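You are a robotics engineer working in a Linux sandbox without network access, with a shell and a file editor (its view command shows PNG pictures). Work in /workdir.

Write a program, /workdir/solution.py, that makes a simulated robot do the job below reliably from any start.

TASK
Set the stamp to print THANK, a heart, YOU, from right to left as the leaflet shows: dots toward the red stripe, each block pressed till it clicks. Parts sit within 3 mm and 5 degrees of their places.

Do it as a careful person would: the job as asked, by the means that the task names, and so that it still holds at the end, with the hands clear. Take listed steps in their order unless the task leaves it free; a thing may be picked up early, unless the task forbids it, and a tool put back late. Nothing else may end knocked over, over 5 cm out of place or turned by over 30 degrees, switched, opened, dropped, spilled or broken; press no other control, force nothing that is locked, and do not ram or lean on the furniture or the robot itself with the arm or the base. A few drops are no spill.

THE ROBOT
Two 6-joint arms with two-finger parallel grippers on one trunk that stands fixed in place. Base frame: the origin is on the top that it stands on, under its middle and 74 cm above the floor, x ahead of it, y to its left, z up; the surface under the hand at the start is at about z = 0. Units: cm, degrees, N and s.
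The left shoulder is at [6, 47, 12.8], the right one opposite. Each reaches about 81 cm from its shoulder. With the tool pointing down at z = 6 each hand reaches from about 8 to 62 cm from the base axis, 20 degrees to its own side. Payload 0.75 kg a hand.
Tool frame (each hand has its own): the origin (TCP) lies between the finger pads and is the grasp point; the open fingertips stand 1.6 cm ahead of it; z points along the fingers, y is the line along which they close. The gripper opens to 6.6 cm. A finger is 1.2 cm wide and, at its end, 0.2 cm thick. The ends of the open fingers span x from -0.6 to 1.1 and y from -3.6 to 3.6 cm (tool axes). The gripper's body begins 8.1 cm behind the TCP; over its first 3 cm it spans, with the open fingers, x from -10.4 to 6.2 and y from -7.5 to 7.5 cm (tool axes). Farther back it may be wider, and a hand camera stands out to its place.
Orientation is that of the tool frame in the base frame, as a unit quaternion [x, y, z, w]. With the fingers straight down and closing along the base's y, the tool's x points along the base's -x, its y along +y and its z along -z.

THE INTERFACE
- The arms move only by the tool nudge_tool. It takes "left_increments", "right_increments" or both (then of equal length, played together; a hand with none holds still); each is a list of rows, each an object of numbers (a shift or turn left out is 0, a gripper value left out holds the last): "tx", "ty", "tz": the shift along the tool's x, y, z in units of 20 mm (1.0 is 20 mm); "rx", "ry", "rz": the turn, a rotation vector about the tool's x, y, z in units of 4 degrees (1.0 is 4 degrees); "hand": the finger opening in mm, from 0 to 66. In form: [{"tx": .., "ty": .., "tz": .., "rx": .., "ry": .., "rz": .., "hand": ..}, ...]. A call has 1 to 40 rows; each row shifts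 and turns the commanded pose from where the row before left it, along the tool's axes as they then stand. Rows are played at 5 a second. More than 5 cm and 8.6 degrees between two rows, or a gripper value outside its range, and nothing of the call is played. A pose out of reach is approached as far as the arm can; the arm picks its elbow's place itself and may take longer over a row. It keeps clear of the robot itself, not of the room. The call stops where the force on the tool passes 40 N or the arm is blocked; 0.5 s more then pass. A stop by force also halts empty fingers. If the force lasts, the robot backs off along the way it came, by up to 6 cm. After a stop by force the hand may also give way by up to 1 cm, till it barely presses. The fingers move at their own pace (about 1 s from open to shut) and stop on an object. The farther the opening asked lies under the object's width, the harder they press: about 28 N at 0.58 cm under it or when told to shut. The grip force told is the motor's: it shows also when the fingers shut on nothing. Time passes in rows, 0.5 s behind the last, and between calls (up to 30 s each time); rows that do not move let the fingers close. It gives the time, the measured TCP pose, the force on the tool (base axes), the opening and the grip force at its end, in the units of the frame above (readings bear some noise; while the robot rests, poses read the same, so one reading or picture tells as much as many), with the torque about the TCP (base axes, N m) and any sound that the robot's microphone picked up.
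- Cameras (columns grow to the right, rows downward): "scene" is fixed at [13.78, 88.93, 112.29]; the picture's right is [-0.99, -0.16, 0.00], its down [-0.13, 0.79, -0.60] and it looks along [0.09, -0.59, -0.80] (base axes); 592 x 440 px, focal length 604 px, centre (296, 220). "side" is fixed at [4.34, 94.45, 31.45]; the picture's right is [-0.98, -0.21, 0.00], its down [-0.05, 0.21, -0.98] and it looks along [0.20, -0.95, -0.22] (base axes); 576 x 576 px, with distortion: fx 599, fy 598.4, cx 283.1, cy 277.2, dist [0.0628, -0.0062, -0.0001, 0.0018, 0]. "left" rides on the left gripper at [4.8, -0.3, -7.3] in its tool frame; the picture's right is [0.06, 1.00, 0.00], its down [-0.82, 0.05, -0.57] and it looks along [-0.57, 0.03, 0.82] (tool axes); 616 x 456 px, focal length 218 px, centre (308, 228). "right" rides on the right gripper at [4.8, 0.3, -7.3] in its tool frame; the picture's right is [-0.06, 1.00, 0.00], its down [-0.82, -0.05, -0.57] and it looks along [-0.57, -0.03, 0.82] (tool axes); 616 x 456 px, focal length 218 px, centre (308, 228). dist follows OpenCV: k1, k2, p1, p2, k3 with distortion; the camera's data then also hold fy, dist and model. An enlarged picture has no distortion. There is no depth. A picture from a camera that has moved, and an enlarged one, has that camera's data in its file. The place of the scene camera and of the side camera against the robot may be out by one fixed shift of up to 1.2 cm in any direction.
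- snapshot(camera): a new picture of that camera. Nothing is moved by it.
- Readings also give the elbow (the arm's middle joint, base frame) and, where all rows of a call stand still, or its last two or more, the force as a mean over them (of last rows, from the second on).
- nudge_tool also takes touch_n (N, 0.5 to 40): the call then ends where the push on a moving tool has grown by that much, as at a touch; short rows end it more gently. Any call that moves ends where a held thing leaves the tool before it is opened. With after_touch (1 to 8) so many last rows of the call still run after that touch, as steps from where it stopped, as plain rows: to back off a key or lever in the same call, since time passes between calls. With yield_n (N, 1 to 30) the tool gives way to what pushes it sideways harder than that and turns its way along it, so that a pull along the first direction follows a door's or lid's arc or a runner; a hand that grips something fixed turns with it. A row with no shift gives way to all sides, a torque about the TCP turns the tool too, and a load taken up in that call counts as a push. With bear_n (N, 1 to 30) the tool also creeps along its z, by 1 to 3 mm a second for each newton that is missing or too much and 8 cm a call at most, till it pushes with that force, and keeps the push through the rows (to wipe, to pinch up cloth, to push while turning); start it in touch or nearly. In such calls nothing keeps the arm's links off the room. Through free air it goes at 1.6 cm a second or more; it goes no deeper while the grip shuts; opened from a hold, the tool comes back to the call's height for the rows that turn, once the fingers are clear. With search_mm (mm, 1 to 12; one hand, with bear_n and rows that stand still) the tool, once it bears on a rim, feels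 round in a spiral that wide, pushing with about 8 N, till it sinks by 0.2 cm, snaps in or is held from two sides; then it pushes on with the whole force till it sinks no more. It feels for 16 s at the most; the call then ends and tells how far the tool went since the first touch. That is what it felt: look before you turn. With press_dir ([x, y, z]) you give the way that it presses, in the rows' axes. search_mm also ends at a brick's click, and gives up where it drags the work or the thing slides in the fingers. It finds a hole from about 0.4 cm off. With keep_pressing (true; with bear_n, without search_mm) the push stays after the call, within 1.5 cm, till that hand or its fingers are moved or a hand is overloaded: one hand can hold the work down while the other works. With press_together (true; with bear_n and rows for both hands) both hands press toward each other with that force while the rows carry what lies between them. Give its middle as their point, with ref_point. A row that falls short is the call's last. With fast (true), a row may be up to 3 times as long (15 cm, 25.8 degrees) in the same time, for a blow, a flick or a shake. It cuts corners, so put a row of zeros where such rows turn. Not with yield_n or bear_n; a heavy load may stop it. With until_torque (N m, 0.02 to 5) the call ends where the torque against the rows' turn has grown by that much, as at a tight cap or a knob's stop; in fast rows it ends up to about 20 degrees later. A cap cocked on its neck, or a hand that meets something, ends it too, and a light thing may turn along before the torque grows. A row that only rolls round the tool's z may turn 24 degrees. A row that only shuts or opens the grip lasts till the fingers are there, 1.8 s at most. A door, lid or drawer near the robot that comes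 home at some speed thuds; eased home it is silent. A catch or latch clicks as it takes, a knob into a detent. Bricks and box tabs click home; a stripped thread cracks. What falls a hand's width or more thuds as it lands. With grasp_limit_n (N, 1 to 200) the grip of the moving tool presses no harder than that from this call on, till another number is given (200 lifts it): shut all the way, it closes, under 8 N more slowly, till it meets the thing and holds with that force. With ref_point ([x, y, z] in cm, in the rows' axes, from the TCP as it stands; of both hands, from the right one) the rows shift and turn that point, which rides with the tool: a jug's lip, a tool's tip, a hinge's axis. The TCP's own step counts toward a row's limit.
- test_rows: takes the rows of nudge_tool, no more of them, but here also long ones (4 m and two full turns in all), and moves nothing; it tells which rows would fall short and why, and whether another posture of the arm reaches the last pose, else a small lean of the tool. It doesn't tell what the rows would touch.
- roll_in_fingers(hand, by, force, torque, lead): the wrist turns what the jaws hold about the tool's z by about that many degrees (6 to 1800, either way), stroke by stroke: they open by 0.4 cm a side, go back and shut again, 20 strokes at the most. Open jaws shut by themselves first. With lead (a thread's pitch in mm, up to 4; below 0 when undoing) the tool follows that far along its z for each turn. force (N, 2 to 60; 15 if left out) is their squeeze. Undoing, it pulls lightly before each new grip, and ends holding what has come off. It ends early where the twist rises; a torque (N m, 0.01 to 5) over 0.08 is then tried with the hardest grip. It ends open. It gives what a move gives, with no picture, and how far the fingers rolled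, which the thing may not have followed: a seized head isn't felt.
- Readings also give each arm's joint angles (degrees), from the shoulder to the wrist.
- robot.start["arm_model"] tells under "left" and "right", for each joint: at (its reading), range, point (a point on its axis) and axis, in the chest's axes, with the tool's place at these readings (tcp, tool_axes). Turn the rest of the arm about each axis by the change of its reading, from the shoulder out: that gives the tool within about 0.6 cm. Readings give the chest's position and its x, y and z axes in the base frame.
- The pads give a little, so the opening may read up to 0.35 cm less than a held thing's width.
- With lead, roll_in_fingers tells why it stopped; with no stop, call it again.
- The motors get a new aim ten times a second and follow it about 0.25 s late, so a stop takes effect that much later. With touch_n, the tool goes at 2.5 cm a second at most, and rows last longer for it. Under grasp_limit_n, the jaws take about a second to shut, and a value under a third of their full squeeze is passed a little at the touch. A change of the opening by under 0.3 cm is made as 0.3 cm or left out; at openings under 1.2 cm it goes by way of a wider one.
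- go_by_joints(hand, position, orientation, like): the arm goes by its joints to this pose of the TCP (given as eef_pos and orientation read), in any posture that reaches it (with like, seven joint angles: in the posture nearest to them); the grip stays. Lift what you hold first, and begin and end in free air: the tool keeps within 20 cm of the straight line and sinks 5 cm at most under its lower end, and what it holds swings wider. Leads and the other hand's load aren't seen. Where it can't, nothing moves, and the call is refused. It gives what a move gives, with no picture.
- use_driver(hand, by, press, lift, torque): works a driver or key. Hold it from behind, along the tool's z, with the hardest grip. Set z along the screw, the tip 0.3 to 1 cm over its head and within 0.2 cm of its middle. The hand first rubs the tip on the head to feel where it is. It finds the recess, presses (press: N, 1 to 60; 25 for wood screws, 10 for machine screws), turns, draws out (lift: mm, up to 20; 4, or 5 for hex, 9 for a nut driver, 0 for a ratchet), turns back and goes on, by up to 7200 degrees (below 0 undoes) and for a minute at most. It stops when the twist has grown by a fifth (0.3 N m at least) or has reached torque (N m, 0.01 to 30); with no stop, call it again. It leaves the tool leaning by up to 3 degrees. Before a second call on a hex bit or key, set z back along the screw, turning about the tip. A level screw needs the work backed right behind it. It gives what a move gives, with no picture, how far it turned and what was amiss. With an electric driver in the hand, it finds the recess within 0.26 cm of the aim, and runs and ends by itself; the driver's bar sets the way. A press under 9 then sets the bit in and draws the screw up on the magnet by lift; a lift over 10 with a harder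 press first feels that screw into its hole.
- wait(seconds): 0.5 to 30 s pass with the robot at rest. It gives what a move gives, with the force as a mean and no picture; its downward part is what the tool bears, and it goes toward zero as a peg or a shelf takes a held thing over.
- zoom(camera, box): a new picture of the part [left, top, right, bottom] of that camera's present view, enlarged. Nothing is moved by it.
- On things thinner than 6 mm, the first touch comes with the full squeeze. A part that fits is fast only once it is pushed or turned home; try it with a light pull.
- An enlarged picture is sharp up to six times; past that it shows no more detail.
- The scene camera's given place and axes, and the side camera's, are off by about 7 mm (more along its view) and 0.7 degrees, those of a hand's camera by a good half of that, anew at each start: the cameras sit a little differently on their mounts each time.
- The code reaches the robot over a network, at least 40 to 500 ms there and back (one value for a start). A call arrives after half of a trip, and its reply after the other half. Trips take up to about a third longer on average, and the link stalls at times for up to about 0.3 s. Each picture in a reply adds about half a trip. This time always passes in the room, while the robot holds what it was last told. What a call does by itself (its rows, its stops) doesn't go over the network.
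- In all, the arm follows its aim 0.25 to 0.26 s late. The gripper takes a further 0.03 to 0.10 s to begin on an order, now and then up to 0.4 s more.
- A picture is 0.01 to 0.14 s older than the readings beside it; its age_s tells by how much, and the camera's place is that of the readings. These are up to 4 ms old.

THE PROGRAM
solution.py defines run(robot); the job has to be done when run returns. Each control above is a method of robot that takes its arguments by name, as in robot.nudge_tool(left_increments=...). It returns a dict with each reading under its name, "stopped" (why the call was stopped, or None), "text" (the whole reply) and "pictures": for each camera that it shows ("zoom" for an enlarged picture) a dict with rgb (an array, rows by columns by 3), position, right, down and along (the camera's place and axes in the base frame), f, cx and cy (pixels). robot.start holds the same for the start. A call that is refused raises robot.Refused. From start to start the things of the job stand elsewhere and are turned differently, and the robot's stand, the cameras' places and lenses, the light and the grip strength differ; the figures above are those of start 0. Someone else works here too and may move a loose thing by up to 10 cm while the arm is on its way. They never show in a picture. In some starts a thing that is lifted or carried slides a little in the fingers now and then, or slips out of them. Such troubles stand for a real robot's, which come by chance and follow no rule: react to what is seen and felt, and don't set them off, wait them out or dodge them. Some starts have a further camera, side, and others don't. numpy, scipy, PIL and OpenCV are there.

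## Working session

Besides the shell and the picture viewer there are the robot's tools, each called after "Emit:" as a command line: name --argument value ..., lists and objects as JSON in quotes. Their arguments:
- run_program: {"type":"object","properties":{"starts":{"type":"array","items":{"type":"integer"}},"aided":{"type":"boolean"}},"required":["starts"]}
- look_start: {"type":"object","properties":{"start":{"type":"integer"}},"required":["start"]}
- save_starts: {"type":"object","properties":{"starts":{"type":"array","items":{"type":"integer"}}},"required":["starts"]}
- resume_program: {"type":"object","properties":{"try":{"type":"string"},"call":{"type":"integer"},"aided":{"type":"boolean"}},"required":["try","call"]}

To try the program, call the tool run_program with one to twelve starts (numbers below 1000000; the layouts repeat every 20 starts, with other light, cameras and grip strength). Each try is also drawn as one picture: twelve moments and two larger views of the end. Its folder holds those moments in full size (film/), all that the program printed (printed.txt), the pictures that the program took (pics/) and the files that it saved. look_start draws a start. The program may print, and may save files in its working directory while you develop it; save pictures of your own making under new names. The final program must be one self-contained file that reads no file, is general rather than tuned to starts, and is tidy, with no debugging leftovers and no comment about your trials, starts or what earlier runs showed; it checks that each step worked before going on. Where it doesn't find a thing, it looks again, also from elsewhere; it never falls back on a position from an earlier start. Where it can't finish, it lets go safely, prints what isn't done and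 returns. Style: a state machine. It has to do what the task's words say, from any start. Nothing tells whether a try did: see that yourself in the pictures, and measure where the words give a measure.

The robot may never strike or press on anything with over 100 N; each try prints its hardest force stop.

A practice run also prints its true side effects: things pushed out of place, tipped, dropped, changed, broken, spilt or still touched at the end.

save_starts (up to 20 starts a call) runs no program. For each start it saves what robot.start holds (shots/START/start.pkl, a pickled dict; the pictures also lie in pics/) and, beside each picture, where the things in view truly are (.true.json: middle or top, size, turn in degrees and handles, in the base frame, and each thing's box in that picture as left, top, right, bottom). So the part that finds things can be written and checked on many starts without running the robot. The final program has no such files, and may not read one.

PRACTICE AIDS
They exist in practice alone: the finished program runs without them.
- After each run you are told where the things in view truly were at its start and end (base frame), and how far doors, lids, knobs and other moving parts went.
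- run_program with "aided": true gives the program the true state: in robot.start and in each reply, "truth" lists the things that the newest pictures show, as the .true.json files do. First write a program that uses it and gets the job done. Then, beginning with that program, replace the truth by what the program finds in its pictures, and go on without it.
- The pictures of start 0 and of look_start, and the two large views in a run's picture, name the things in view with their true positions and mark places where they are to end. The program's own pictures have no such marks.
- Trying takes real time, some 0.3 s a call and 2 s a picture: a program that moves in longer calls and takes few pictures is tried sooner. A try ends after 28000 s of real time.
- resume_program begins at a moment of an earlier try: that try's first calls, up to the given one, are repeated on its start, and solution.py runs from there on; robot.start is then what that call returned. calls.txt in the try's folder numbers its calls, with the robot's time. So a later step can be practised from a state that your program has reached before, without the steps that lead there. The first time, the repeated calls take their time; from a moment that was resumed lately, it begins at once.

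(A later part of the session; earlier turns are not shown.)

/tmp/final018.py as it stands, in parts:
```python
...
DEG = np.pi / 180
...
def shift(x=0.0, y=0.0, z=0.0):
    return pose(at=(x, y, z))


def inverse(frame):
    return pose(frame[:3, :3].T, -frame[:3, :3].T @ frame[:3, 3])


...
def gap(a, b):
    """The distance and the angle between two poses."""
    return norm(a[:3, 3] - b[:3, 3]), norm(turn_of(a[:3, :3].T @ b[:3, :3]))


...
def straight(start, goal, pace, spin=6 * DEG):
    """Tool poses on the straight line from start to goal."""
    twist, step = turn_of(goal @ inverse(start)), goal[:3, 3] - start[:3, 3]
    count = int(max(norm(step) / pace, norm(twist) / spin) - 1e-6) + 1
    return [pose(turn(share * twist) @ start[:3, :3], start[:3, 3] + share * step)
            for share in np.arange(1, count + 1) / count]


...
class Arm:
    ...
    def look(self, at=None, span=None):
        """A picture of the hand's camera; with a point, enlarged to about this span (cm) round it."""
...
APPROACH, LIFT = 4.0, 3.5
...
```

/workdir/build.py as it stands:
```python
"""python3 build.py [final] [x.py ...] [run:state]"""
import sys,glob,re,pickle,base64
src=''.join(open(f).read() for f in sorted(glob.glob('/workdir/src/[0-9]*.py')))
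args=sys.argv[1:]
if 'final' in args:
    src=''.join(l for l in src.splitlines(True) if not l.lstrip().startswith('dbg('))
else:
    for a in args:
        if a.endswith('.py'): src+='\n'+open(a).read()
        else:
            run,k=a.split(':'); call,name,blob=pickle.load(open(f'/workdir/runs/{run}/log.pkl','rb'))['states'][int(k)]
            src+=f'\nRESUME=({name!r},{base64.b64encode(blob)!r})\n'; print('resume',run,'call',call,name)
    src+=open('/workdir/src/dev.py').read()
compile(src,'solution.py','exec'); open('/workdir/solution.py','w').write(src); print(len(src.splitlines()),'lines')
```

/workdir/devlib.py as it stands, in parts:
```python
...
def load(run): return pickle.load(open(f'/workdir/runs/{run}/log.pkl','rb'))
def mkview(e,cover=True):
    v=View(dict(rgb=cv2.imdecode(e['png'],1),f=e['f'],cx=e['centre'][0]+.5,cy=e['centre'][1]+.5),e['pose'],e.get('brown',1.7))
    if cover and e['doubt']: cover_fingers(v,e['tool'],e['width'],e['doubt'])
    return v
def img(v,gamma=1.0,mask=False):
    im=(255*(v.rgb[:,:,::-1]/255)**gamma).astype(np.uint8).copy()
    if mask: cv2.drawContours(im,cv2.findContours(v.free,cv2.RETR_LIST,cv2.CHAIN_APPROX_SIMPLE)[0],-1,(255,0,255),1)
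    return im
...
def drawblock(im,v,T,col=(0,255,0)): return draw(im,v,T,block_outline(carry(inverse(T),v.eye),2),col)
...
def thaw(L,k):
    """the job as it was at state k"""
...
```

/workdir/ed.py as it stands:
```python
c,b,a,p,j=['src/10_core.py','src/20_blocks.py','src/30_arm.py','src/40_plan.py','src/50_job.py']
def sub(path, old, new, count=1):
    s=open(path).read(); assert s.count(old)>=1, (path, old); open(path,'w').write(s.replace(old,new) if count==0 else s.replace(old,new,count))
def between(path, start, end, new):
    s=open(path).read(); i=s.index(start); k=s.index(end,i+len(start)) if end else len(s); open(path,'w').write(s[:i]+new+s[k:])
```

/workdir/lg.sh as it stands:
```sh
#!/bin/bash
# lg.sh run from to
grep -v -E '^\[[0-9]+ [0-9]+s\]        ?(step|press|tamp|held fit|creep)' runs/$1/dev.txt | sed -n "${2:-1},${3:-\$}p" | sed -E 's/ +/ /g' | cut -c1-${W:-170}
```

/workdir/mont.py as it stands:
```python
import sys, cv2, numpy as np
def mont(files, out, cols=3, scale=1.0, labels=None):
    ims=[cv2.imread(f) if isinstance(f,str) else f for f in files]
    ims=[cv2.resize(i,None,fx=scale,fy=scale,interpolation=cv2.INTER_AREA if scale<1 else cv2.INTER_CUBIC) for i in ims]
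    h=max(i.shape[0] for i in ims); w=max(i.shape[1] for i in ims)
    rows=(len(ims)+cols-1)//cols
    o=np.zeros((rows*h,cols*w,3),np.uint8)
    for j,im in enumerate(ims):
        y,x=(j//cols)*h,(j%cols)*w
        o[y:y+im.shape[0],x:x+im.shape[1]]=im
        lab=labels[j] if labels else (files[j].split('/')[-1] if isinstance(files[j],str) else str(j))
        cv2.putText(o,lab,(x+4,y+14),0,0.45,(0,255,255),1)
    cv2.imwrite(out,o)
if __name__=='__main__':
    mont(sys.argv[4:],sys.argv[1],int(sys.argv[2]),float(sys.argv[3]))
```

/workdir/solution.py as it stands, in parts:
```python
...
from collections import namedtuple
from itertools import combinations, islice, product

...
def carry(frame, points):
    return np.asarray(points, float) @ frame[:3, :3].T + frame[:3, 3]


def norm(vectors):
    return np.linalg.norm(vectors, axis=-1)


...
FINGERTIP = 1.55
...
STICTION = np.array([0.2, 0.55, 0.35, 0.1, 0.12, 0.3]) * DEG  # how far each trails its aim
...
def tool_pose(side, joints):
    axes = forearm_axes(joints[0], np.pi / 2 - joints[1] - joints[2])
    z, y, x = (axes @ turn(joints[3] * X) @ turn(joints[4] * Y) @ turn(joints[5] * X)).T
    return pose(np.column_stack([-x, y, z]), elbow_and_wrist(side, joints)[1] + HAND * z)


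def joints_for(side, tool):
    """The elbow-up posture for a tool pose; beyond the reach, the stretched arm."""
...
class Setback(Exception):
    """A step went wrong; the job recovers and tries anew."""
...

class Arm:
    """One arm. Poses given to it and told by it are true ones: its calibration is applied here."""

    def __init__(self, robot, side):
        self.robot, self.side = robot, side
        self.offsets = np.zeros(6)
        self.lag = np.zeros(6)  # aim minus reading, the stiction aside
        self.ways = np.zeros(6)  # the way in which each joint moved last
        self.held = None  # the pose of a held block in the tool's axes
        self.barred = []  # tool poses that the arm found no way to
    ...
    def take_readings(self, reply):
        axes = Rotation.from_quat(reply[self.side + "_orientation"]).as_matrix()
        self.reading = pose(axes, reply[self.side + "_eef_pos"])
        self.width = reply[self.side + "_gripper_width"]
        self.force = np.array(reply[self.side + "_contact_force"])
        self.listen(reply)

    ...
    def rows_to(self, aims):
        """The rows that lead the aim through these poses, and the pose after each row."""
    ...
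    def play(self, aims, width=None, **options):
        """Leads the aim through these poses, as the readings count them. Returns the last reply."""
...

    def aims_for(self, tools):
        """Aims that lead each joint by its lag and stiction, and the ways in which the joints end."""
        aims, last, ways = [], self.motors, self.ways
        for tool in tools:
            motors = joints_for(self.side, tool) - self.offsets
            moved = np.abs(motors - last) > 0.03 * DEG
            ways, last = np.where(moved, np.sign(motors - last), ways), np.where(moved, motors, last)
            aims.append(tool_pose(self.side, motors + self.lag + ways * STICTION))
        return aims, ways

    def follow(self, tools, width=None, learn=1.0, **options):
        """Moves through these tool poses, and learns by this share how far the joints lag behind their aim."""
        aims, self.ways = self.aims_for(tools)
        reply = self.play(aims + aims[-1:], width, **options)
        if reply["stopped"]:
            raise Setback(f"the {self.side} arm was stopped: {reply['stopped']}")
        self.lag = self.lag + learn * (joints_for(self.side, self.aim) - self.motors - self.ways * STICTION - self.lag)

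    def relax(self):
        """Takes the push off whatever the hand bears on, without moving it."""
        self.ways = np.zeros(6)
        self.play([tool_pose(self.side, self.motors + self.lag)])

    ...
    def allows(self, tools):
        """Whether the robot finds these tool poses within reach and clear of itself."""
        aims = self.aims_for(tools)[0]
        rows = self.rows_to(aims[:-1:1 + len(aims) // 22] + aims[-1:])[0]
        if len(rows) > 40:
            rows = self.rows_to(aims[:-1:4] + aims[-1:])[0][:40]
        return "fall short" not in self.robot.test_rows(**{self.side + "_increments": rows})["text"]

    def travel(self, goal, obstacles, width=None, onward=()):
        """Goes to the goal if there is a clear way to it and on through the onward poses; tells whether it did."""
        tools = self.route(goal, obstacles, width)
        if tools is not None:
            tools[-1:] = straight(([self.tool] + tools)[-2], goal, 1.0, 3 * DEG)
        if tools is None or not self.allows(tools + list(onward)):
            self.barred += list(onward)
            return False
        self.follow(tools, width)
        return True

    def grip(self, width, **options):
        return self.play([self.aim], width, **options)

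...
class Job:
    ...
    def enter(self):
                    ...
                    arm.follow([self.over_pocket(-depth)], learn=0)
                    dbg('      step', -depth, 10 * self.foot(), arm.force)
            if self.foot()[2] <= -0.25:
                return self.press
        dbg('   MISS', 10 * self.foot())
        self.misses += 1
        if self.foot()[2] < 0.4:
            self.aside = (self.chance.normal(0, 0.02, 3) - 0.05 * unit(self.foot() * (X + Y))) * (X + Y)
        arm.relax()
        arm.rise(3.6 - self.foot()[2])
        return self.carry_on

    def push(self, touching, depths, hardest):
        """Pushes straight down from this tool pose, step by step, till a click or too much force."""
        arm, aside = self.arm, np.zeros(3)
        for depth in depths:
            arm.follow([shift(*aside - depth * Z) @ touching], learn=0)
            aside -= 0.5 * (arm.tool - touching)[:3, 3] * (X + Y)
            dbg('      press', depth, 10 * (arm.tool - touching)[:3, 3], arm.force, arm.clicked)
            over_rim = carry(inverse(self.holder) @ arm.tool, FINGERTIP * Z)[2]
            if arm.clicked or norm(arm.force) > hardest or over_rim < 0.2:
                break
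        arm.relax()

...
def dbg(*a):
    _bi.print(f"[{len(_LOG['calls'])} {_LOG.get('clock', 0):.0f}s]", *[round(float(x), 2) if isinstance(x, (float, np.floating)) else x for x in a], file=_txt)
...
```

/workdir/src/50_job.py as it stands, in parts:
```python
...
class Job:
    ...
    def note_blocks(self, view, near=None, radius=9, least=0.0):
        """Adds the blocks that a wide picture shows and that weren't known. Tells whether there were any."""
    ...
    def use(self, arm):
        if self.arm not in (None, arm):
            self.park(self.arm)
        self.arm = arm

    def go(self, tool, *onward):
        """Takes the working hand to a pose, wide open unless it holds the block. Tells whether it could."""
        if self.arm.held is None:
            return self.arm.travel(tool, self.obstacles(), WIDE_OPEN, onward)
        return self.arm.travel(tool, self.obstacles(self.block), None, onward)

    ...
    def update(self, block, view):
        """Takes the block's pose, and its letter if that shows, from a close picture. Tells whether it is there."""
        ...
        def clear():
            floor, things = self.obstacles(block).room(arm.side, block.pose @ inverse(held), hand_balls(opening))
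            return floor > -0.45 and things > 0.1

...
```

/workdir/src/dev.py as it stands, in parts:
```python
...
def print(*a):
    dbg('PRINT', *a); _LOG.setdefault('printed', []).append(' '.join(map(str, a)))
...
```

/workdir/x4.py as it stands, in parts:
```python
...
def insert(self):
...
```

View /workdir/v/a.jpg

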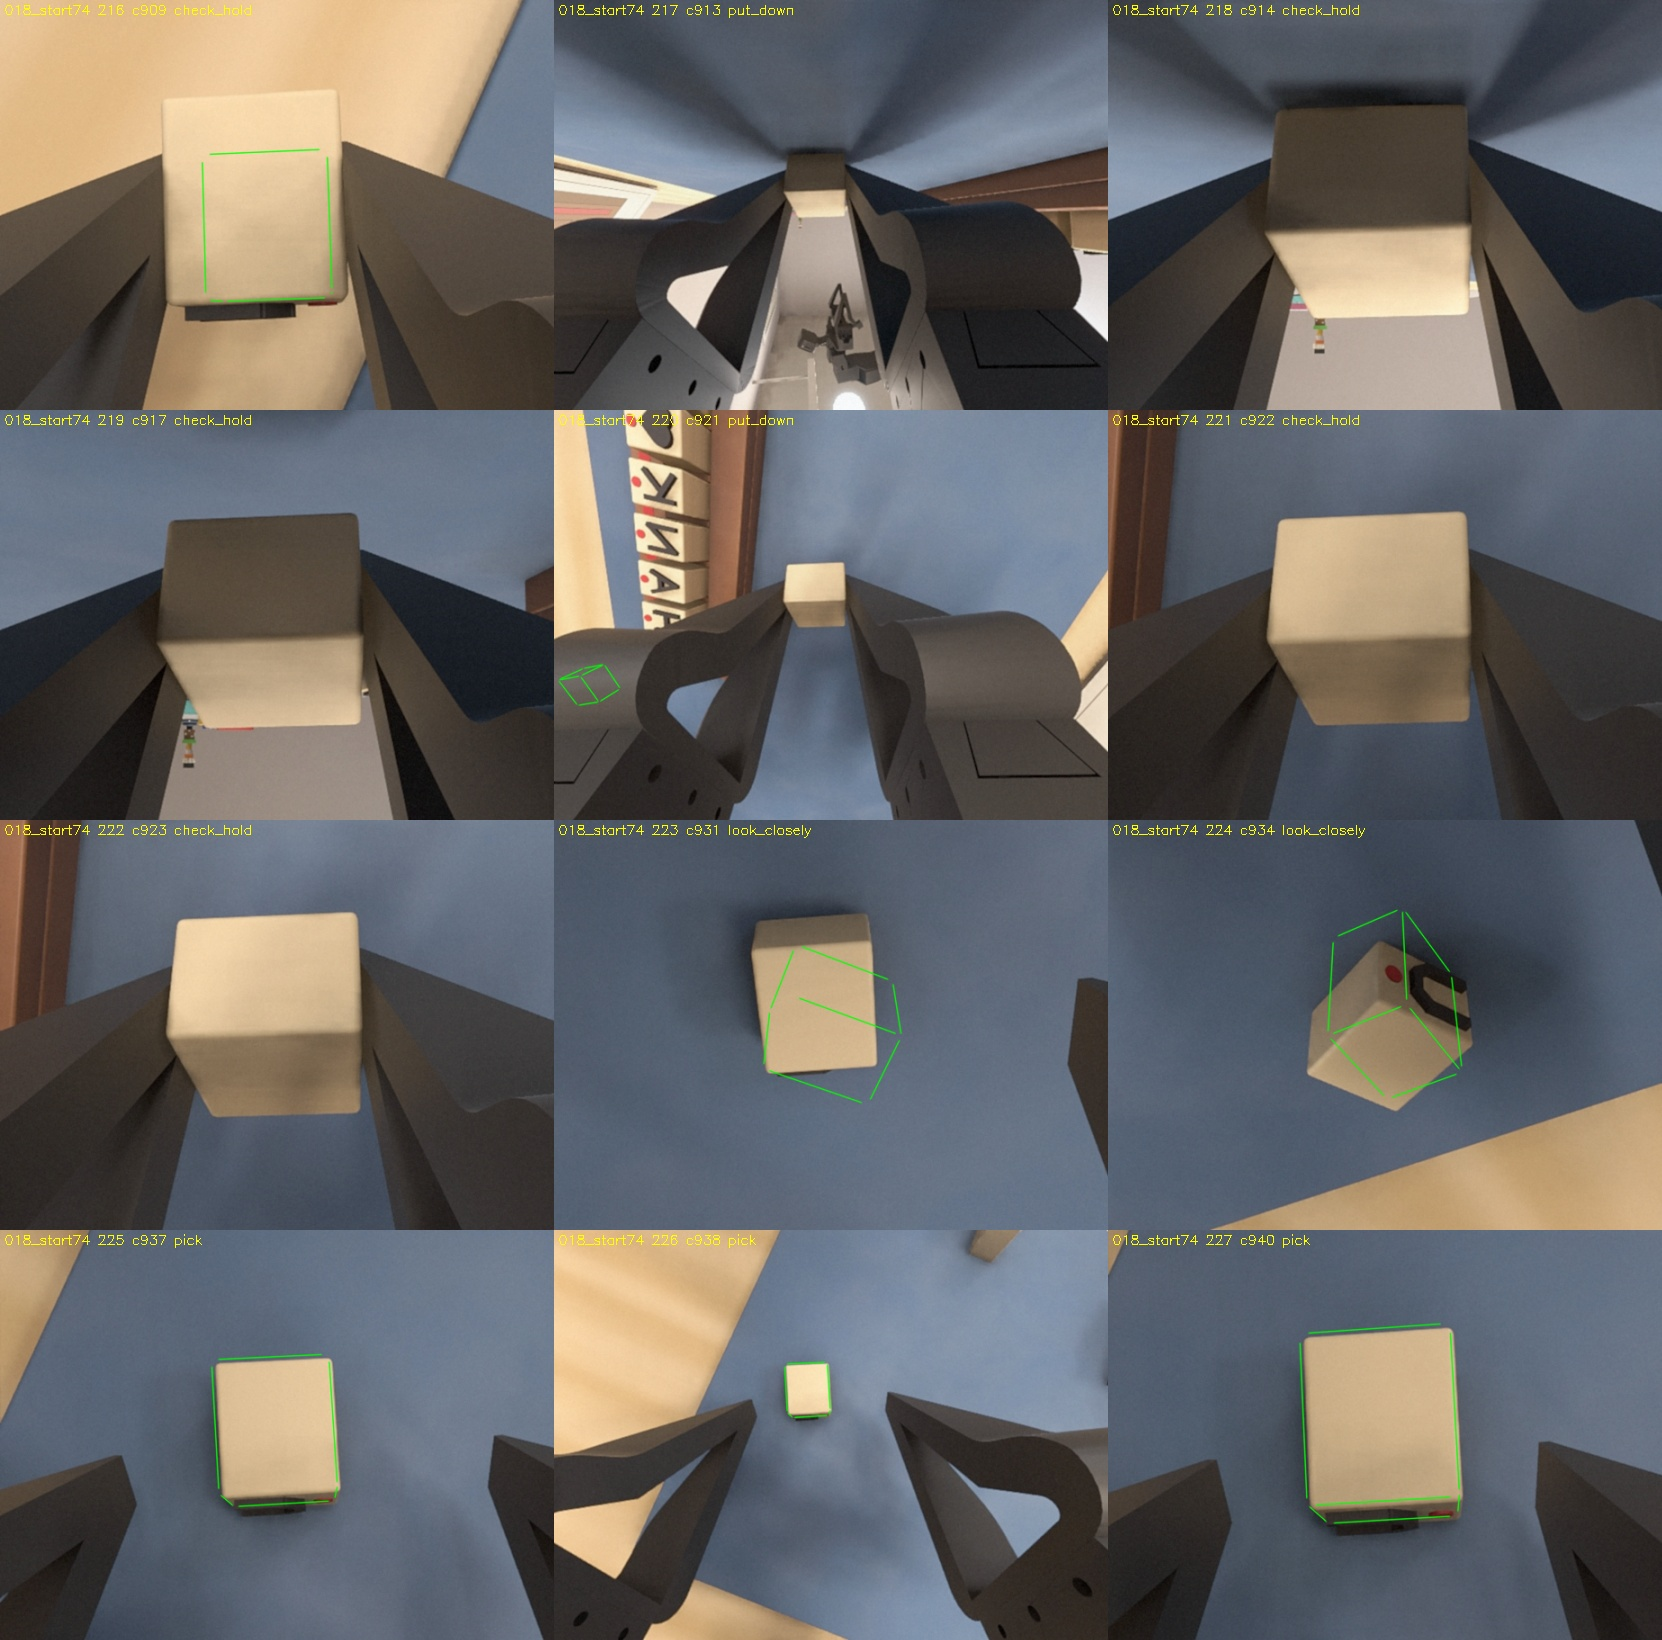

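```bash
cd /workdir; cat > t30.py <<'E'
from devlib import *
L=load('018_start74')
job=thaw(L,172); arm=job.arm
print('goal',job.goal[:3,3],'wanted tool',(shift(z=LIFT)@job.goal@inverse(arm.held)))
print('offsets',arm.offsets/DEG,'lag',arm.lag/DEG)
for n in (216,217,218,219,220,221):
    e=L['views'][n]; print(n,e['call'],e['tool'][:3,3],e['tool'][:3,2],e['motors']/DEG)
for i in range(906,923):
    n,k,r=L['calls'][i]
    rows=k.get('right_increments')
    print(i+1,n,rows and len(rows),r.get('right_eef_pos'),r.get('right_contact_force'),r.get('right_gripper_width'),r.get('right_joint angles'),r.get('heard'),r.get('clock'))
E
python3 t30.py
```

```text
goal [36.72  3.01  2.2 ] wanted tool [[ 0.14 -0.98 -0.17 36.93]
 [-0.58 -0.22  0.78  2.12]
 [-0.8  -0.02 -0.6   6.46]
 [ 0.    0.    0.    1.  ]]
offsets [-1.01 -0.56  0.27  1.23  1.55  0.27] lag [ -8.91  18.18  -1.85   3.     2.47 -13.32]
216 909 [ 17.52 -20.2    5.47] [-0.27  0.55 -0.79] [ 44.05  -5.35 142.81  53.87  44.17  65.84]
217 913 [41.22 -2.67  2.74] [-0.09  0.78 -0.63] [  38.93   37.69   89.23   67.49   44.16 -111.82]
218 914 [41.22 -2.66  2.74] [-0.09  0.78 -0.63] [  38.94   37.7    89.23   67.51   44.14 -111.82]
219 917 [40.33 -1.85  5.2 ] [-0.11  0.76 -0.64] [  40.37   35.22   87.48   62.14   45.83 -105.51]
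220 921 [36.34 -5.62  6.11] [-0.12  0.27 -0.96] [ 48.78  31.5   78.78  16.07  62.64 115.53]
221 922 [36.32 -5.63  6.07] [-0.12  0.26 -0.96] [ 48.78  31.53  78.83  16.1   62.62 115.5 ]
907 nudge_tool 1 [17.12, -20.31, 1.25] [-0.2, -1.0, 1.4] 2.29 [44.2, 1.8, 0.0, 145.9, 64.2, 39.2, 52.7] None 1288.3
908 nudge_tool 6 [17.66, -20.12, 5.0] [-0.9, 0.8, -6.8] 2.29 [44.1, -5.3, 0.0, 142.8, 53.9, 44.1, 65.9] None 1290.1
909 zoom None None None None None None None
910 test_rows 34 None None None None None None
911 nudge_tool 40 [40.3, -6.4, 2.46] [-6.7, -9.5, 7.0] 2.29 [36.5, 34.5, 0.0, 89.3, 51.4, 51.7, -93.2] None 1300.0
912 nudge_tool 6 [40.94, -2.3, 1.96] [-2.4, -7.6, 10.0] 2.29 [38.9, 37.8, 0.0, 89.1, 67.3, 44.3, -111.7] None 1301.7
913 snapshot None None None None None None None
914 zoom None None None None None None None
915 nudge_tool 1 [40.91, -2.13, 2.0] [-3.5, -7.7, 4.8] 2.29 [39.1, 37.8, 0.0, 88.9, 66.8, 44.1, -111.6] None 1303.8
916 nudge_tool 6 [40.08, -1.45, 4.49] [2.7, 0.2, -4.6] 2.29 [40.3, 35.3, 0.0, 87.4, 62.0, 46.0, -105.4] None 1305.6
917 zoom None None None None None None None
918 test_rows 39 None None None None None None
919 nudge_tool 40 [36.36, -4.89, 6.53] [-0.2, 1.2, 3.1] 2.29 [48.8, 31.1, 0.0, 77.9, 15.8, 63.8, 116.0] None 1315.7
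920 nudge_tool 2 [36.34, -4.94, 5.74] [0.9, 0.6, 2.9] 2.29 [48.8, 31.5, 0.0, 78.7, 16.0, 62.6, 115.6] None 1316.7
921 snapshot None None None None None None None
922 zoom None None None None None None None
923 zoom None None None None None None None
```

```bash
cd /workdir; cat > t31.py <<'E'
from devlib import *
import os
for pre in sys.argv[1:]:
  for d in sorted(glob.glob('runs/%s_start*'%pre)):
    run=os.path.basename(d); L=load(run)
    lags=np.array([[a['lag'] for a in pickle.loads(s[2])['arms']] for s in L['states']])/DEG
    oor=[i+1 for i,(n,k,r) in enumerate(L['calls']) if n=='nudge_tool' and 'out of reach' in r['text']]
    print(run,'L',np.abs(lags[:,0]).max(0).round(1),'R',np.abs(lags[:,1]).max(0).round(1),oor)
L=load('018_start74')
for s in L['states'][128:136]: print(s[0],s[1],pickle.loads(s[2])['arms'][1]['lag']/DEG)
for i in range(694,710):
    n,k,r=L['calls'][i]; print(i+1,n,{a:b for a,b in r.items() if not a.startswith(('left','chest','text','right_ft','right_elb','right_grip'))} if i==701 else r.get('right_eef_pos'), len(k.get('right_increments',[])))
print(L['calls'][701][2]['text'])
E
python3 t31.py 017 018
```

```text
017_start60 L [0.9 2.6 3.8 1.  2.4 1.1] R [1.5 1.2 2.1 1.3 1.4 1.7] []
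017_start61 L [1.  1.3 1.1 1.  1.3 1.5] R [0.9 0.8 0.6 1.2 0.8 1. ] []
017_start62 L [0.9 1.7 1.3 1.2 0.9 1. ] R [0.8 1.  1.  1.2 0.7 1.1] []
017_start63 L [1.1 1.2 1.7 1.4 0.9 1.1] R [1.2 0.8 1.  0.9 0.5 1.5] []
017_start64 L [1.3 1.3 1.6 1.5 0.8 1.7] R [1.6 1.  1.2 1.2 0.7 1.9] []
017_start65 L [1.1 1.6 1.3 1.4 0.9 1.9] R [0.6 1.4 2.1 1.3 1.7 1.5] []
017_start66 L [1.1 1.2 1.  1.1 0.8 1.1] R [0.7 0.9 0.6 1.  0.9 1. ] []
017_start67 L [1.6 0.6 1.1 1.7 0.8 2.2] R [0.5 2.  1.8 1.  1.2 0.8] []
017_start68 L [1.5 0.9 0.8 1.5 0.7 1.9] R [0.7 1.6 1.2 1.1 1.  0.9] []
017_start69 L [0.9 2.  2.5 2.1 1.9 1.8] R [0.7 2.9 3.1 1.5 2.  0.8] [528]
017_start70 L [1.2 2.3 2.5 1.1 1.5 2. ] R [1.6 1.1 1.6 1.7 1.3 2. ] []
017_start71 L [0.8 2.  2.3 1.5 1.2 1.1] R [1.  1.  1.3 1.1 0.7 1.1] []
018_start72 L [0.8 1.2 1.1 1.  0.9 0.9] R [1.3 1.8 0.9 1.1 0.8 1.7] []
018_start73 L [0.7 1.9 2.6 1.7 1.5 1.2] R [0.7 1.6 1.2 2.  1.1 1.8] []
018_start74 L [1.1 1.  1.1 1.1 1.1 1. ] R [22.2 18.2  8.9 10.6 24.4 16.8] [696, 702, 703, 704, 705, 706]
018_start75 L [0.8 2.4 3.9 2.4 2.  1.7] R [0.9 1.3 1.9 1.1 1.3 1. ] []
018_start76 L [0.7 1.3 1.8 2.  1.  1.6] R [0.9 0.9 0.9 1.1 0.7 1.7] []
018_start77 L [1.4 1.4 2.8 1.4 1.9 1.7] R [4.7 3.7 2.  1.3 4.3 3.9] [772, 773, 774]
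018_start78 L [1.  1.  1.2 1.4 0.8 1.1] R [1.2 1.  1.9 1.4 1.  1.6] []
018_start79 L [0.7 1.2 1.3 1.1 0.9 0.9] R [0.7 0.8 0.7 1.2 0.7 0.9] []
018_start80 L [0.7 2.2 3.4 1.  2.2 0.8] R [1.4 0.7 1.6 1.3 0.9 1.8] []
018_start81 L [0.6 1.1 1.4 1.  0.8 0.8] R [0.7 1.4 1.1 1.5 1.1 1.3] []
018_start82 L [0.8 0.9 1.3 1.1 0.7 0.9] R [1.  0.7 1.  1.3 0.6 1.2] []
018_start83 L [1.1 1.1 1.2 1.3 0.7 1.2] R [0.7 1.9 1.4 1.7 0.9 1.2] []
688 plan [ 0.46  0.94 -1.67 -0.54  1.07  0.22]
688 pick [ 0.46  0.94 -1.67 -0.54  1.07  0.22]
691 plan [ 0.46  0.94 -1.67 -0.54  1.07  0.22]
691 pick [ 0.46  0.94 -1.67 -0.54  1.07  0.22]
708 recover [-22.22   5.92   6.58  -8.5  -24.39  -3.54]
709 choose [-22.22   5.92   6.58  -8.5  -24.39  -3.54]
709 examine [-22.22   5.92   6.58  -8.5  -24.39  -3.54]
712 choose [-16.98  -4.95   8.88  10.55 -13.03 -16.7 ]
695 snapshot None 0
696 nudge_tool [14.25, -29.8, 5.35] 4
697 zoom None 0
698 nudge_tool [14.53, -29.92, 4.94] 2
699 nudge_tool [14.74, -29.96, 4.54] 2
700 nudge_tool [15.03, -29.96, 4.13] 2
701 nudge_tool [15.13, -29.82, 3.87] 2
702 nudge_tool {'stopped': None, 'clock': 1019.7, 'right_eef_pos': [15.13, -29.84, 3.86], 'right_orientation': [-0.208, 0.92, 0.076, 0.324], 'right_contact_force': [-1.4, -0.1, 4.7], 'right_joint angles': [100.3, -24.9, 0.0, 165.3, -58.8, 45.0, 120.0], 'right hand out of reach, approached as far as the arm can': "row 1 (row 1: the arm would meet the robot's body; short by 0.6 cm and 0.0 degrees)", "right joints allow a turn about the tool's z of": [0.0, -30.0]} 2
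703 nudge_tool [15.14, -29.85, 3.86] 2
704 nudge_tool [15.14, -29.86, 3.85] 2
705 nudge_tool [15.14, -29.87, 3.84] 2
706 nudge_tool [15.18, -29.89, 3.81] 2
707 nudge_tool [15.18, -29.9, 3.8] 1
708 nudge_tool [15.29, -28.88, 7.57] 4
709 nudge_tool [15.1, -28.78, 7.58] 1
710 test_rows None 11
clock: 1019.7
left_eef_pos: [31.5, 42.69, 24.35]
left_orientation: [0.003, 1.0, -0.004, 0.003]
left_contact_force: [3.4, -0.7, 1.7]
left_ft_torque: [-0.02, -0.1, -0.02]
left_gripper_width: 6.59
left_gripper_force: 0.1
left_joint angles: [9.3, -19.2, 0.0, 106.8, 0.4, 92.0, 8.9]
left_elbow: [1.81, 47.7, 43.11]
right_eef_pos: [15.13, -29.84, 3.86]
right_orientation: [-0.208, 0.92, 0.076, 0.324]
right_contact_force: [-1.4, -0.1, 4.7]
right_ft_torque: [-0.12, -0.04, -0.01]
right_gripper_width: 4.37
right_gripper_force: 0.1
right_joint angles: [100.3, -24.9, 0.0, 165.3, -58.8, 45.0, 120.0]
right_elbow: [7.3, -54.1, 42.5]
right hand out of reach, approached as far as the arm can: row 1 (row 1: the arm would meet the robot's body; short by 0.6 cm and 0.0 degrees)
right joints allow a turn about the tool's z of: [0.0, -30.0]
chest position: [0.01, 0.0, 12.8]
chest axes: [[1.0, 0.0, 0.0], [0.0, 1.0, 0.0], [0.0, 0.0, 1.0]]
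```

```bash
cd /workdir; grep -n "options\b" src/30_arm.py | head; grep -n "\.grip(\|\.play(\|\.follow(" src/*.py | cut -c1-150; cat > t32.py <<'E'
from devlib import *
import os
for d in sorted(glob.glob('runs/01[0-8]_start*')):
    if not os.path.exists(d+'/log.pkl'): continue
    if not os.popen(f"grep -c 'was stopped' {d}/dev.txt").read().strip()!='0': continue
    run=os.path.basename(d); L=load(run)
    for i,(n,k,r) in enumerate(L['calls']):
        if n=='nudge_tool' and r['stopped']:
            side=0 if 'left_increments' in k else 1
            print(run,i+1,r['stopped'][:100])
            ks=[q for q,s in enumerate(L['states']) if s[0]>i][:14]
            for q in ([ks[0]-1]+ks)[::2] if ks else []: print('   ',L['states'][q][0],L['states'][q][1],pickle.loads(L['states'][q][2])['arms'][side]['lag']/DEG)
E
python3 t32.py | head -60
```

```text
226:    def play(self, aims, width=None, **options):
232:            reply = self.robot.nudge_tool(**{self.side + "_increments": rows[first:first + 40]}, **options)
250:    def follow(self, tools, width=None, learn=1.0, **options):
253:        reply = self.play(aims + aims[-1:], width, **options)
334:    def grip(self, width, **options):
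335:        return self.play([self.aim], width, **options)
src/30_arm.py:253:        reply = self.play(aims + aims[-1:], width, **options)
src/30_arm.py:261:        self.play([tool_pose(self.side, self.motors + self.lag)])
src/30_arm.py:266:            self.follow(tools)
src/30_arm.py:274:            self.follow([tool], learn=0.5)
src/30_arm.py:331:        self.follow(tools, width)
src/30_arm.py:335:        return self.play([self.aim], width, **options)
src/50_job.py:395:        arm.follow(straight(arm.tool, tool @ shift(z=-2.4), 1.0), opening)
src/50_job.py:401:            arm.follow([tool @ shift(z=-APPROACH)])
src/50_job.py:405:            arm.grip(0)
src/50_job.py:409:            arm.grip(opening)
src/50_job.py:410:            arm.follow(straight(arm.tool, tool @ shift(z=-APPROACH), 1.0))
src/50_job.py:413:        arm.follow(straight(arm.tool, shift(z=LIFT) @ tool, 0.8))
src/50_job.py:462:        arm.follow(straight(arm.tool, shift(z=1.0) @ tool, 0.8))
src/50_job.py:468:        arm.grip(self.grasp.span + 1.4)
src/50_job.py:469:        arm.follow(straight(arm.tool, arm.tool @ shift(z=-APPROACH), 0.7))
src/50_job.py:470:        arm.grip(WIDE_OPEN)
src/50_job.py:540:        arm.follow([self.over_pocket(3.2)])
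src/50_job.py:541:        arm.follow([self.over_pocket(2.8)])
src/50_job.py:544:            arm.follow([self.over_pocket(height)], learn=0.45 * (height > 0.1))
src/50_job.py:556:                    arm.follow([self.over_pocket(-depth)], learn=0)
src/50_job.py:572:            arm.follow([shift(*aside - depth * Z) @ touching], learn=0)
src/50_job.py:585:        arm.grip(self.grasp.span + 1.4)
src/50_job.py:587:        arm.grip(WIDE_OPEN)
src/50_job.py:626:        arm.grip(0)
src/50_job.py:629:            arm.follow([tips_at(height)], learn=0.5)
src/50_job.py:632:        arm.grip(WIDE_OPEN)
src/50_job.py:672:                arm.follow(straight(arm.tool, tool, 0.5))
src/50_job.py:674:                arm.grip(WIDE_OPEN)
```

```bash
cd /workdir; grep -H -E '< nudge_tool [^N]' runs/*/dev.txt | cut -c1-330 | head -20
```

```text
runs/005_start1/dev.txt:[175 350s]   < nudge_tool stopped in row 24 (right hand): the arm was blocked (upper arm on something outside); the commanded pose is now the measured one ['the right upper arm leant on something, up to 42 N', 'hardest press of base, trunk or arm so far: 42 N', 'stops so far: 1', 'stopped in row 24 (right
runs/009_start3/dev.txt:[12 456s]   < nudge_tool stopped in row 2 (right hand): it sank and bears again, or is held from two sides; the commanded pose is now the measured one ['the right tool went since the first touch: [-0.13, 0.71, -0.88]', 'stopped in row 2 (right hand): it sank and bears again, or is held from two sides; the
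runs/009_start3/dev.txt:[26 482s]   < nudge_tool stopped in row 2 (right hand): it sank and bears again, or is held from two sides; the commanded pose is now the measured one ['the right tool went since the first touch: [-0.14, -0.06, -0.51]', 'stopped in row 2 (right hand): it sank and bears again, or is held from two sides; th
runs/009_start3/dev.txt:[54 525s]   < nudge_tool stopped in row 2 (right hand): it sank and bears again, or is held from two sides; the commanded pose is now the measured one ['the right tool went since the first touch: [-0.34, 0.54, -0.93]', 'stopped in row 2 (right hand): it sank and bears again, or is held from two sides; the
runs/012_start4/dev.txt:[823 1372s]   < nudge_tool stopped in row 1 (right hand): the force on the tool passed its limit at 44 N (the readings are from after the stop); the commanded pose is now the measured one ['stops so far: 1, the hardest at 44 N', 'stopped in row 1 (right hand): the force on the tool passed its limit at 44 
```

```bash
cd /workdir; cat > /tmp/e.py <<'E'
import sys; sys.path.insert(0,'/workdir')
from ed import *
between(a,'''    def play(self, aims, width=None, **options):''','''    def aims_for(''','''    def play(self, aims, width=None):
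        """Leads the aim through these poses, as the readings count them. Returns the last reply.

        Where the arm is stopped or falls short, the robot takes its aim back to about where the tool is.
        """
        rows, poses = self.rows_to(aims)
        if width is not None:
            rows[0]["hand"] = 10 * width
        for first in range(0, len(rows), 40):
            reply = self.robot.nudge_tool(**{self.side + "_increments": rows[first:first + 40]})
            self.take_readings(reply)
            if reply["stopped"] or fell_short(reply):
                self.aim = self.reading if reply["stopped"] else tool_pose(self.side, self.motors + self.lag)
                self.ways = np.zeros(6)
                break
            self.aim = poses[first:first + 40][-1]
        return reply

''')
between(a,'''    def follow(self, tools, width=None, learn=1.0, **options):''','''    def relax(''','''    def follow(self, tools, width=None, learn=1.0):
        """Moves through these tool poses, and learns by this share how far the joints lag behind their aim.

        Tells whether they were all within reach.
        """
        aims, self.ways = self.aims_for(tools)
        reply = self.play(aims + aims[-1:], width)
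        if reply["stopped"]:
            raise Setback(f"the {self.side} arm was stopped: {reply['stopped']}")
        self.lag = self.lag + learn * (joints_for(self.side, self.aim) - self.motors - self.ways * STICTION - self.lag)
        return not fell_short(reply)

''')
sub(a,'''class Arm:
''','''def fell_short(reply):
    return "hand out of reach" in reply["text"]


class Arm:
''')
sub(a,'''            self.follow([tool], learn=0.5)
''','''            if not self.follow([tool], learn=0.5):
                break
''')
sub(a,'''        if tools is None or not self.allows(tools + list(onward)):
            self.barred += list(onward)
            return False
        self.follow(tools, width)
        return True
''','''            if self.allows(tools + list(onward)) and self.follow(tools, width):
                return True
        self.barred += list(onward)
        return False
''')
sub(a,'''    def grip(self, width, **options):
        return self.play([self.aim], width, **options)''','''    def grip(self, width):
        self.play([self.aim], width)''')
between(j,'''        for depth in depths:
            arm.follow([shift(*aside''','''        arm.relax()

    def press''','''        with suppress(Setback):  # a stop by force ends the push, too
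            for depth in depths:
                arm.follow([shift(*aside - depth * Z) @ touching], learn=0)
                aside -= 0.5 * (arm.tool - touching)[:3, 3] * (X + Y)
                dbg('      press', depth, 10 * (arm.tool - touching)[:3, 3], arm.force, arm.clicked)
                over_rim = carry(inverse(self.holder) @ arm.tool, FINGERTIP * Z)[2]
                if arm.clicked or norm(arm.force) > hardest or over_rim < 0.2:
                    break
''')
sub(c,'from itertools','from contextlib import suppress\nfrom itertools')
E
python3 /tmp/e.py; python3 build.py final; python3 lint.py; grep -n -A12 "def travel" solution.py; ./lg.sh 018_start81 | grep -E 'pick |no way|replan|SET |near' | cut -c1-110 | head -90
```

```text
1922 lines
unused in block_outline {'_reach'}
unused def run
attrs never read set()
0 long lines
False False False
1011:    def travel(self, goal, obstacles, width=None, onward=()):
1012-        """Goes to the goal if there is a clear way to it and on through the onward poses; tells whether it did."""
1013-        tools = self.route(goal, obstacles, width)
1014-        if tools is not None:
1015-            tools[-1:] = straight(([self.tool] + tools)[-2], goal, 1.0, 3 * DEG)
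1016-            if self.allows(tools + list(onward)) and self.follow(tools, width):
1017-                return True
1018-        self.barred += list(onward)
1019-        return False
1020-
1021-    def grip(self, width):
1022-        self.play([self.aim], width)
1023-
[159 287s] pick T right lean 45 2.4 4.4 1.77 goal [ 32.32 -30.01 2.2 ]
[165 295s] near (array([-0. , -0.03, -0.01]), 0)
[185 322s] pick T right lean 0 2.4 4.4 1.77 goal None
[191 333s] near (array([-0.02, 0.01, 0.01]), 0)
[233 390s] SET T
[233 390s] pick H right lean 0 2.4 4.4 0.86 goal [28.6 -9.95 1.7 ]
[239 398s] near (array([-0.02, 0.01, 0.02]), 0)
[262 427s] pick H right lean 38 2.4 4.4 1.33 goal [ 32.6 -10.01 2.2 ]
[268 434s] near (array([-0.01, 0.03, -0. ]), 0)
[290 470s] pick H right lean 0 2.4 4.4 1.79 goal None
[296 482s] near (array([ 0. , -0.02, 0.01]), 0)
[405 610s] pick H right lean 0 2.4 4.4 1.75 goal None
[411 614s] near (array([ 0.01, -0.05, -0.01]), 0)
[450 660s] SET H
[450 660s] pick A left lean 0 2.4 4.4 1.1 goal None
[458 672s] near (array([ 0.02, -0.04, -0.02]), 0)
[497 722s] SET A
[497 722s] pick N left lean 38 2.4 4.4 2.46 goal [32.91 11.99 2.2 ]
[503 733s] near (array([ 0.05, 0. , -0.01]), 0)
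[525 765s] pick N left lean 0 2.4 4.4 0.86 goal None
[531 774s] near (array([ 0. , 0.02, -0.02]), 0)
[571 828s] SET N
[571 828s] pick K left lean 45 2.4 4.4 2.75 goal [33.21 33.99 2.2 ]
[572 828s] no way
[572 828s] pick K left lean 45 2.4 4.4 2.79 goal [33.18 31.99 2.2 ]
[573 828s] no way
[573 828s] pick K left lean 15 2.4 4.4 1.36 goal [33.16 29.99 1.7 ]
[574 828s] no way
[574 828s] pick K left lean 15 2.4 4.4 1.36 goal [35.13 27.96 1.7 ]
[575 828s] no way
[575 828s] pick K left lean 30 2.4 4.4 1.26 goal [33.21 33.99 1.7 ]
[576 828s] no way
[576 828s] pick K left lean 0 2.4 4.4 1.51 goal [30.91 12.02 1.7 ]
[577 828s] no way
[577 828s] pick K left lean 0 2.4 4.4 1.56 goal [30.91 12.02 1.7 ]
[578 828s] no way
[578 828s] pick K left lean 30 2.4 4.4 1.5 goal [33.07 23.99 1.7 ]
[579 828s] no way
[579 828s] pick K left lean 15 3.0 5.0 2.02 goal [31.18 32.01 1.7 ]
[585 847s] near (array([-0.01, -0.04, -0.08]), 0)
[606 874s] pick K left lean 38 2.4 4.4 1.32 goal [35.18 31.96 2.2 ]
[612 884s] near (array([ 0.01, -0.02, 0.01]), 0)
[635 917s] pick K left lean 0 2.4 4.4 0.81 goal None
[641 926s] near (array([ 0.02, 0.03, -0.03]), 0)
[681 980s] SET K
[681 980s] pick heart left lean 0 2.4 4.4 0.78 goal None
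[687 985s] near (array([-0. , 0. , -0.01]), 0)
[725 1033s] SET heart
[725 1033s] pick Y right lean 33 2.4 4.4 1.0 goal [26.71 -1.93 1.7 ]
[731 1047s] replan False 0.44 12.78 True
[731 1047s] pick Y right lean 47 2.4 4.4 1.26 goal [26.71 -1.93 2.2 ]
[735 1050s] replan False 0.31 15.54 False
[735 1050s] pick Y right lean 18 2.4 4.4 1.07 goal [28.71 -1.96 1.7 ]
[739 1056s] replan False 0.74 24.12 True
[739 1056s] pick Y right lean 0 2.4 4.4 1.5 goal [26.71 -1.93 1.7 ]
[743 1062s] replan False 0.73 20.39 True
[743 1062s] pick Y right lean 53 2.4 4.4 1.34 goal [28.71 -1.96 2.2 ]
[747 1068s] replan False 0.35 11.21 False
[747 1068s] pick Y right lean 31 2.4 4.4 1.12 goal [28.68 -3.96 1.7 ]
[751 1074s] replan False 0.33 15.35 True
[751 1074s] pick Y right lean 45 2.4 4.4 1.32 goal [28.71 -1.96 2.2 ]
[755 1078s] replan False 0.17 14.64 False
[755 1078s] pick Y right lean 32 2.4 4.4 0.97 goal [28.71 -1.96 1.7 ]
[759 1084s] replan False 0.16 13.26 True
[759 1084s] pick Y right lean 46 2.4 4.4 1.22 goal [26.71 -1.93 2.2 ]
[763 1088s] replan False 0.16 10.68 False
[763 1088s] pick Y right lean 32 2.4 4.4 0.98 goal [28.71 -1.96 1.7 ]
[767 1093s] replan False 0.15 10.93 True
[767 1093s] pick Y right lean 46 2.4 4.4 1.1 goal [26.71 -1.93 2.2 ]
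[771 1096s] replan False 0.15 12.09 False
[771 1096s] pick Y right lean 31 2.4 4.4 0.92 goal [26.71 -1.93 1.7 ]
[775 1101s] replan False 0.15 10.5 True
[775 1101s] pick Y right lean 52 2.4 4.4 1.31 goal [26.71 -1.93 2.2 ]
[779 1105s] replan False 0.2 17.4 False
[779 1105s] pick Y right lean 32 2.4 4.4 0.92 goal [26.71 -1.93 1.7 ]
[783 1112s] replan False 0.17 18.77 True
[783 1112s] pick Y right lean 53 2.4 4.4 1.32 goal [28.71 -1.96 2.2 ]
[787 1116s] replan False 0.33 14.71 False
[787 1116s] pick Y right lean 17 2.4 4.4 1.06 goal [26.71 -1.93 1.7 ]
[793 1126s] near (array([-0.03, -0.02, -0.01]), 1)
[813 1154s] pick Y left lean 38 2.4 4.4 1.89 goal [30.96 16.02 2.2 ]
[821 1171s] near (array([-0. , 0. , -0.03]), 0)
[843 1205s] pick Y left lean 0 2.4 4.4 0.7 goal None
[849 1213s] near (array([-0.01, 0.01, -0.04]), 0)
[888 1266s] SET Y
[888 1266s] pick O right lean 38 2.4 4.4 1.05 goal [26.71 -1.93 2.2 ]
[896 1278s] near (array([-0.01, 0.03, 0.01]), 0)
[917 1310s] pick O left lean 0 2.4 4.4 1.01 goal None
[925 1327s] near (array([ 0.01, 0.02, -0.02]), 0)
[963 1377s] SET O
```

```bash
cd /workdir; cat > t33.py <<'E'
from devlib import *
ims=[];lab=[]
run,c0,c1=sys.argv[1].split(':'); L=load(run)
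for e in L['views']:
    if int(c0)<=e['call']<=int(c1) and e['f']>300:
        v=mkview(e); job=thaw(L,e['state']+1); im=img(v,.8,False)
        if job.block is not None: drawblock(im,v,job.block.pose)
        ims.append(im[60:400,130:490]); lab.append(f"{e['n']} c{e['call']} {e['by']}")
mont(ims[:12],'v/a.jpg',4,1,lab[:12])
E
python3 t33.py 018_start81:726:770
```

```text
(no output)
```

View /workdir/v/a.jpg

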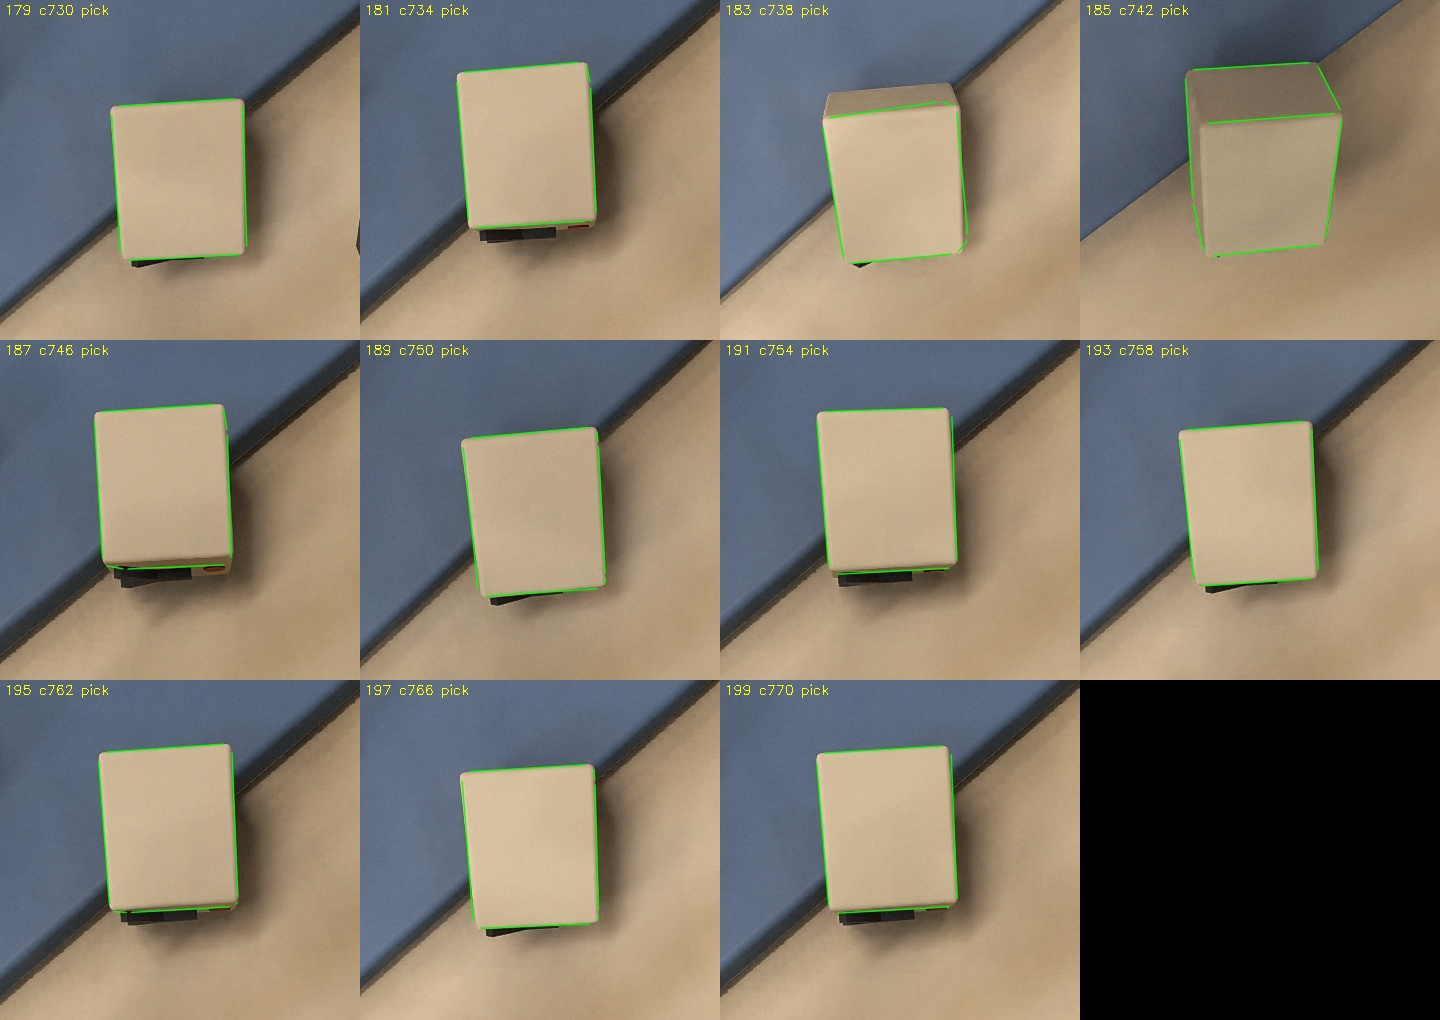

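```bash
cd /workdir; cat > /tmp/e.py <<'E'
import sys; sys.path.insert(0,'/workdir')
from ed import *
between(j,'''        self.use(arm)
        if not self.go(planned @ inverse(held) @''','''        tool = block.pose @ inverse(held)
        arm.follow(straight(arm.tool, tool @ shift(z=-2.4)''','''        self.use(arm)
        tool = planned @ inverse(held)
        if not self.go(tool @ shift(z=-APPROACH), tool):
            dbg('   no way')
            return self.plan
        block.examined = self.update(block, arm.look(block.at, 9))
        crowded = block.examined and self.note_blocks(arm.look(), block.at, least=0.55)
        moved, turned = gap(block.pose, planned)
        dbg('   approach', block.examined, crowded, moved, turned / DEG, clear())
        if not block.examined or turned > 10 * DEG or not clear():
            arm.barred.append(tool)
            return self.choose
        if crowded or block.letter != letter or moved > 1:
            return self.choose
''')
E
python3 /tmp/e.py; python3 build.py 018_start74:131
```

```text
resume 018_start74 call 691 pick
2029 lines
```

Emit:
resume_program --try "018_start74" --call 691 --aided true

```text
start 74: the program ran to its end; ended at 1415 s after 305 calls; force stops 0; side effects: none; picture: runs/019_start74/film.png
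truly, at the start (base frame, cm): letter a block middle [32.7, 29.8, 1.7], turned -89.0 degrees; heart type block middle [36.9, 16.7, 1.7], turned 22.0 degrees; letter k block middle [22.6, 26.1, 1.7], turned -173.0 degrees; letter n block middle [28.7, 14.3, 1.7], turned -124.0 degrees; letter h block middle [32.5, -19.3, 2.3], turned -90.0 degrees; letter o block middle [36.0, -22.9, 1.7], turned -116.0 degrees; letter t block middle [32.6, -35.1, 1.7], turned 129.0 degrees; letter u block middle [17.3, -19.3, 0.9], turned 117.0 degrees; letter y block middle [17.7, -30.2, 0.9], turned 69.0 degrees; brown type holder middle [28.0, -2.0, 1.9], turned -90.0 degrees; letter v block middle [25.0, -24.5, 2.3], turned -90.0 degrees; blue project board middle [36.5, -2.0, 0.4], turned -90.0 degrees; letter e block middle [32.5, 20.5, 2.3], turned -90.0 degrees; letter l block middle [25.0, 20.5, 2.3], turned -90.0 degrees; stamp leaflet middle [66.5, -7.7, 13.3], turned -94.0 degrees
truly, at the end (base frame, cm): letter a block middle [28.2, -6.4, 3.5], turned -90.0 degrees; heart type block middle [28.1, 0.2, 3.5], turned -90.0 degrees; letter k block middle [28.1, -2.0, 3.5], turned -90.0 degrees; letter n block middle [28.1, -4.2, 3.5], turned -90.0 degrees; letter h block middle [28.2, -8.6, 3.5], turned -90.0 degrees; letter o block middle [28.1, 4.6, 3.5], turned -90.0 degrees; letter t block middle [28.2, -10.8, 3.5], turned -90.0 degrees; letter u block middle [28.1, 6.8, 3.5], turned -90.0 degrees; letter y block middle [28.1, 2.4, 3.5], turned -90.0 degrees; letter v block middle [25.0, -24.5, 2.3], turned -90.0 degrees; letter e block middle [32.5, 20.5, 2.3], turned -90.0 degrees; letter l block middle [25.0, 20.5, 2.3], turned -90.0 degrees
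real 283 cpu 32 views 70 All nine blocks are set and have clicked.
```

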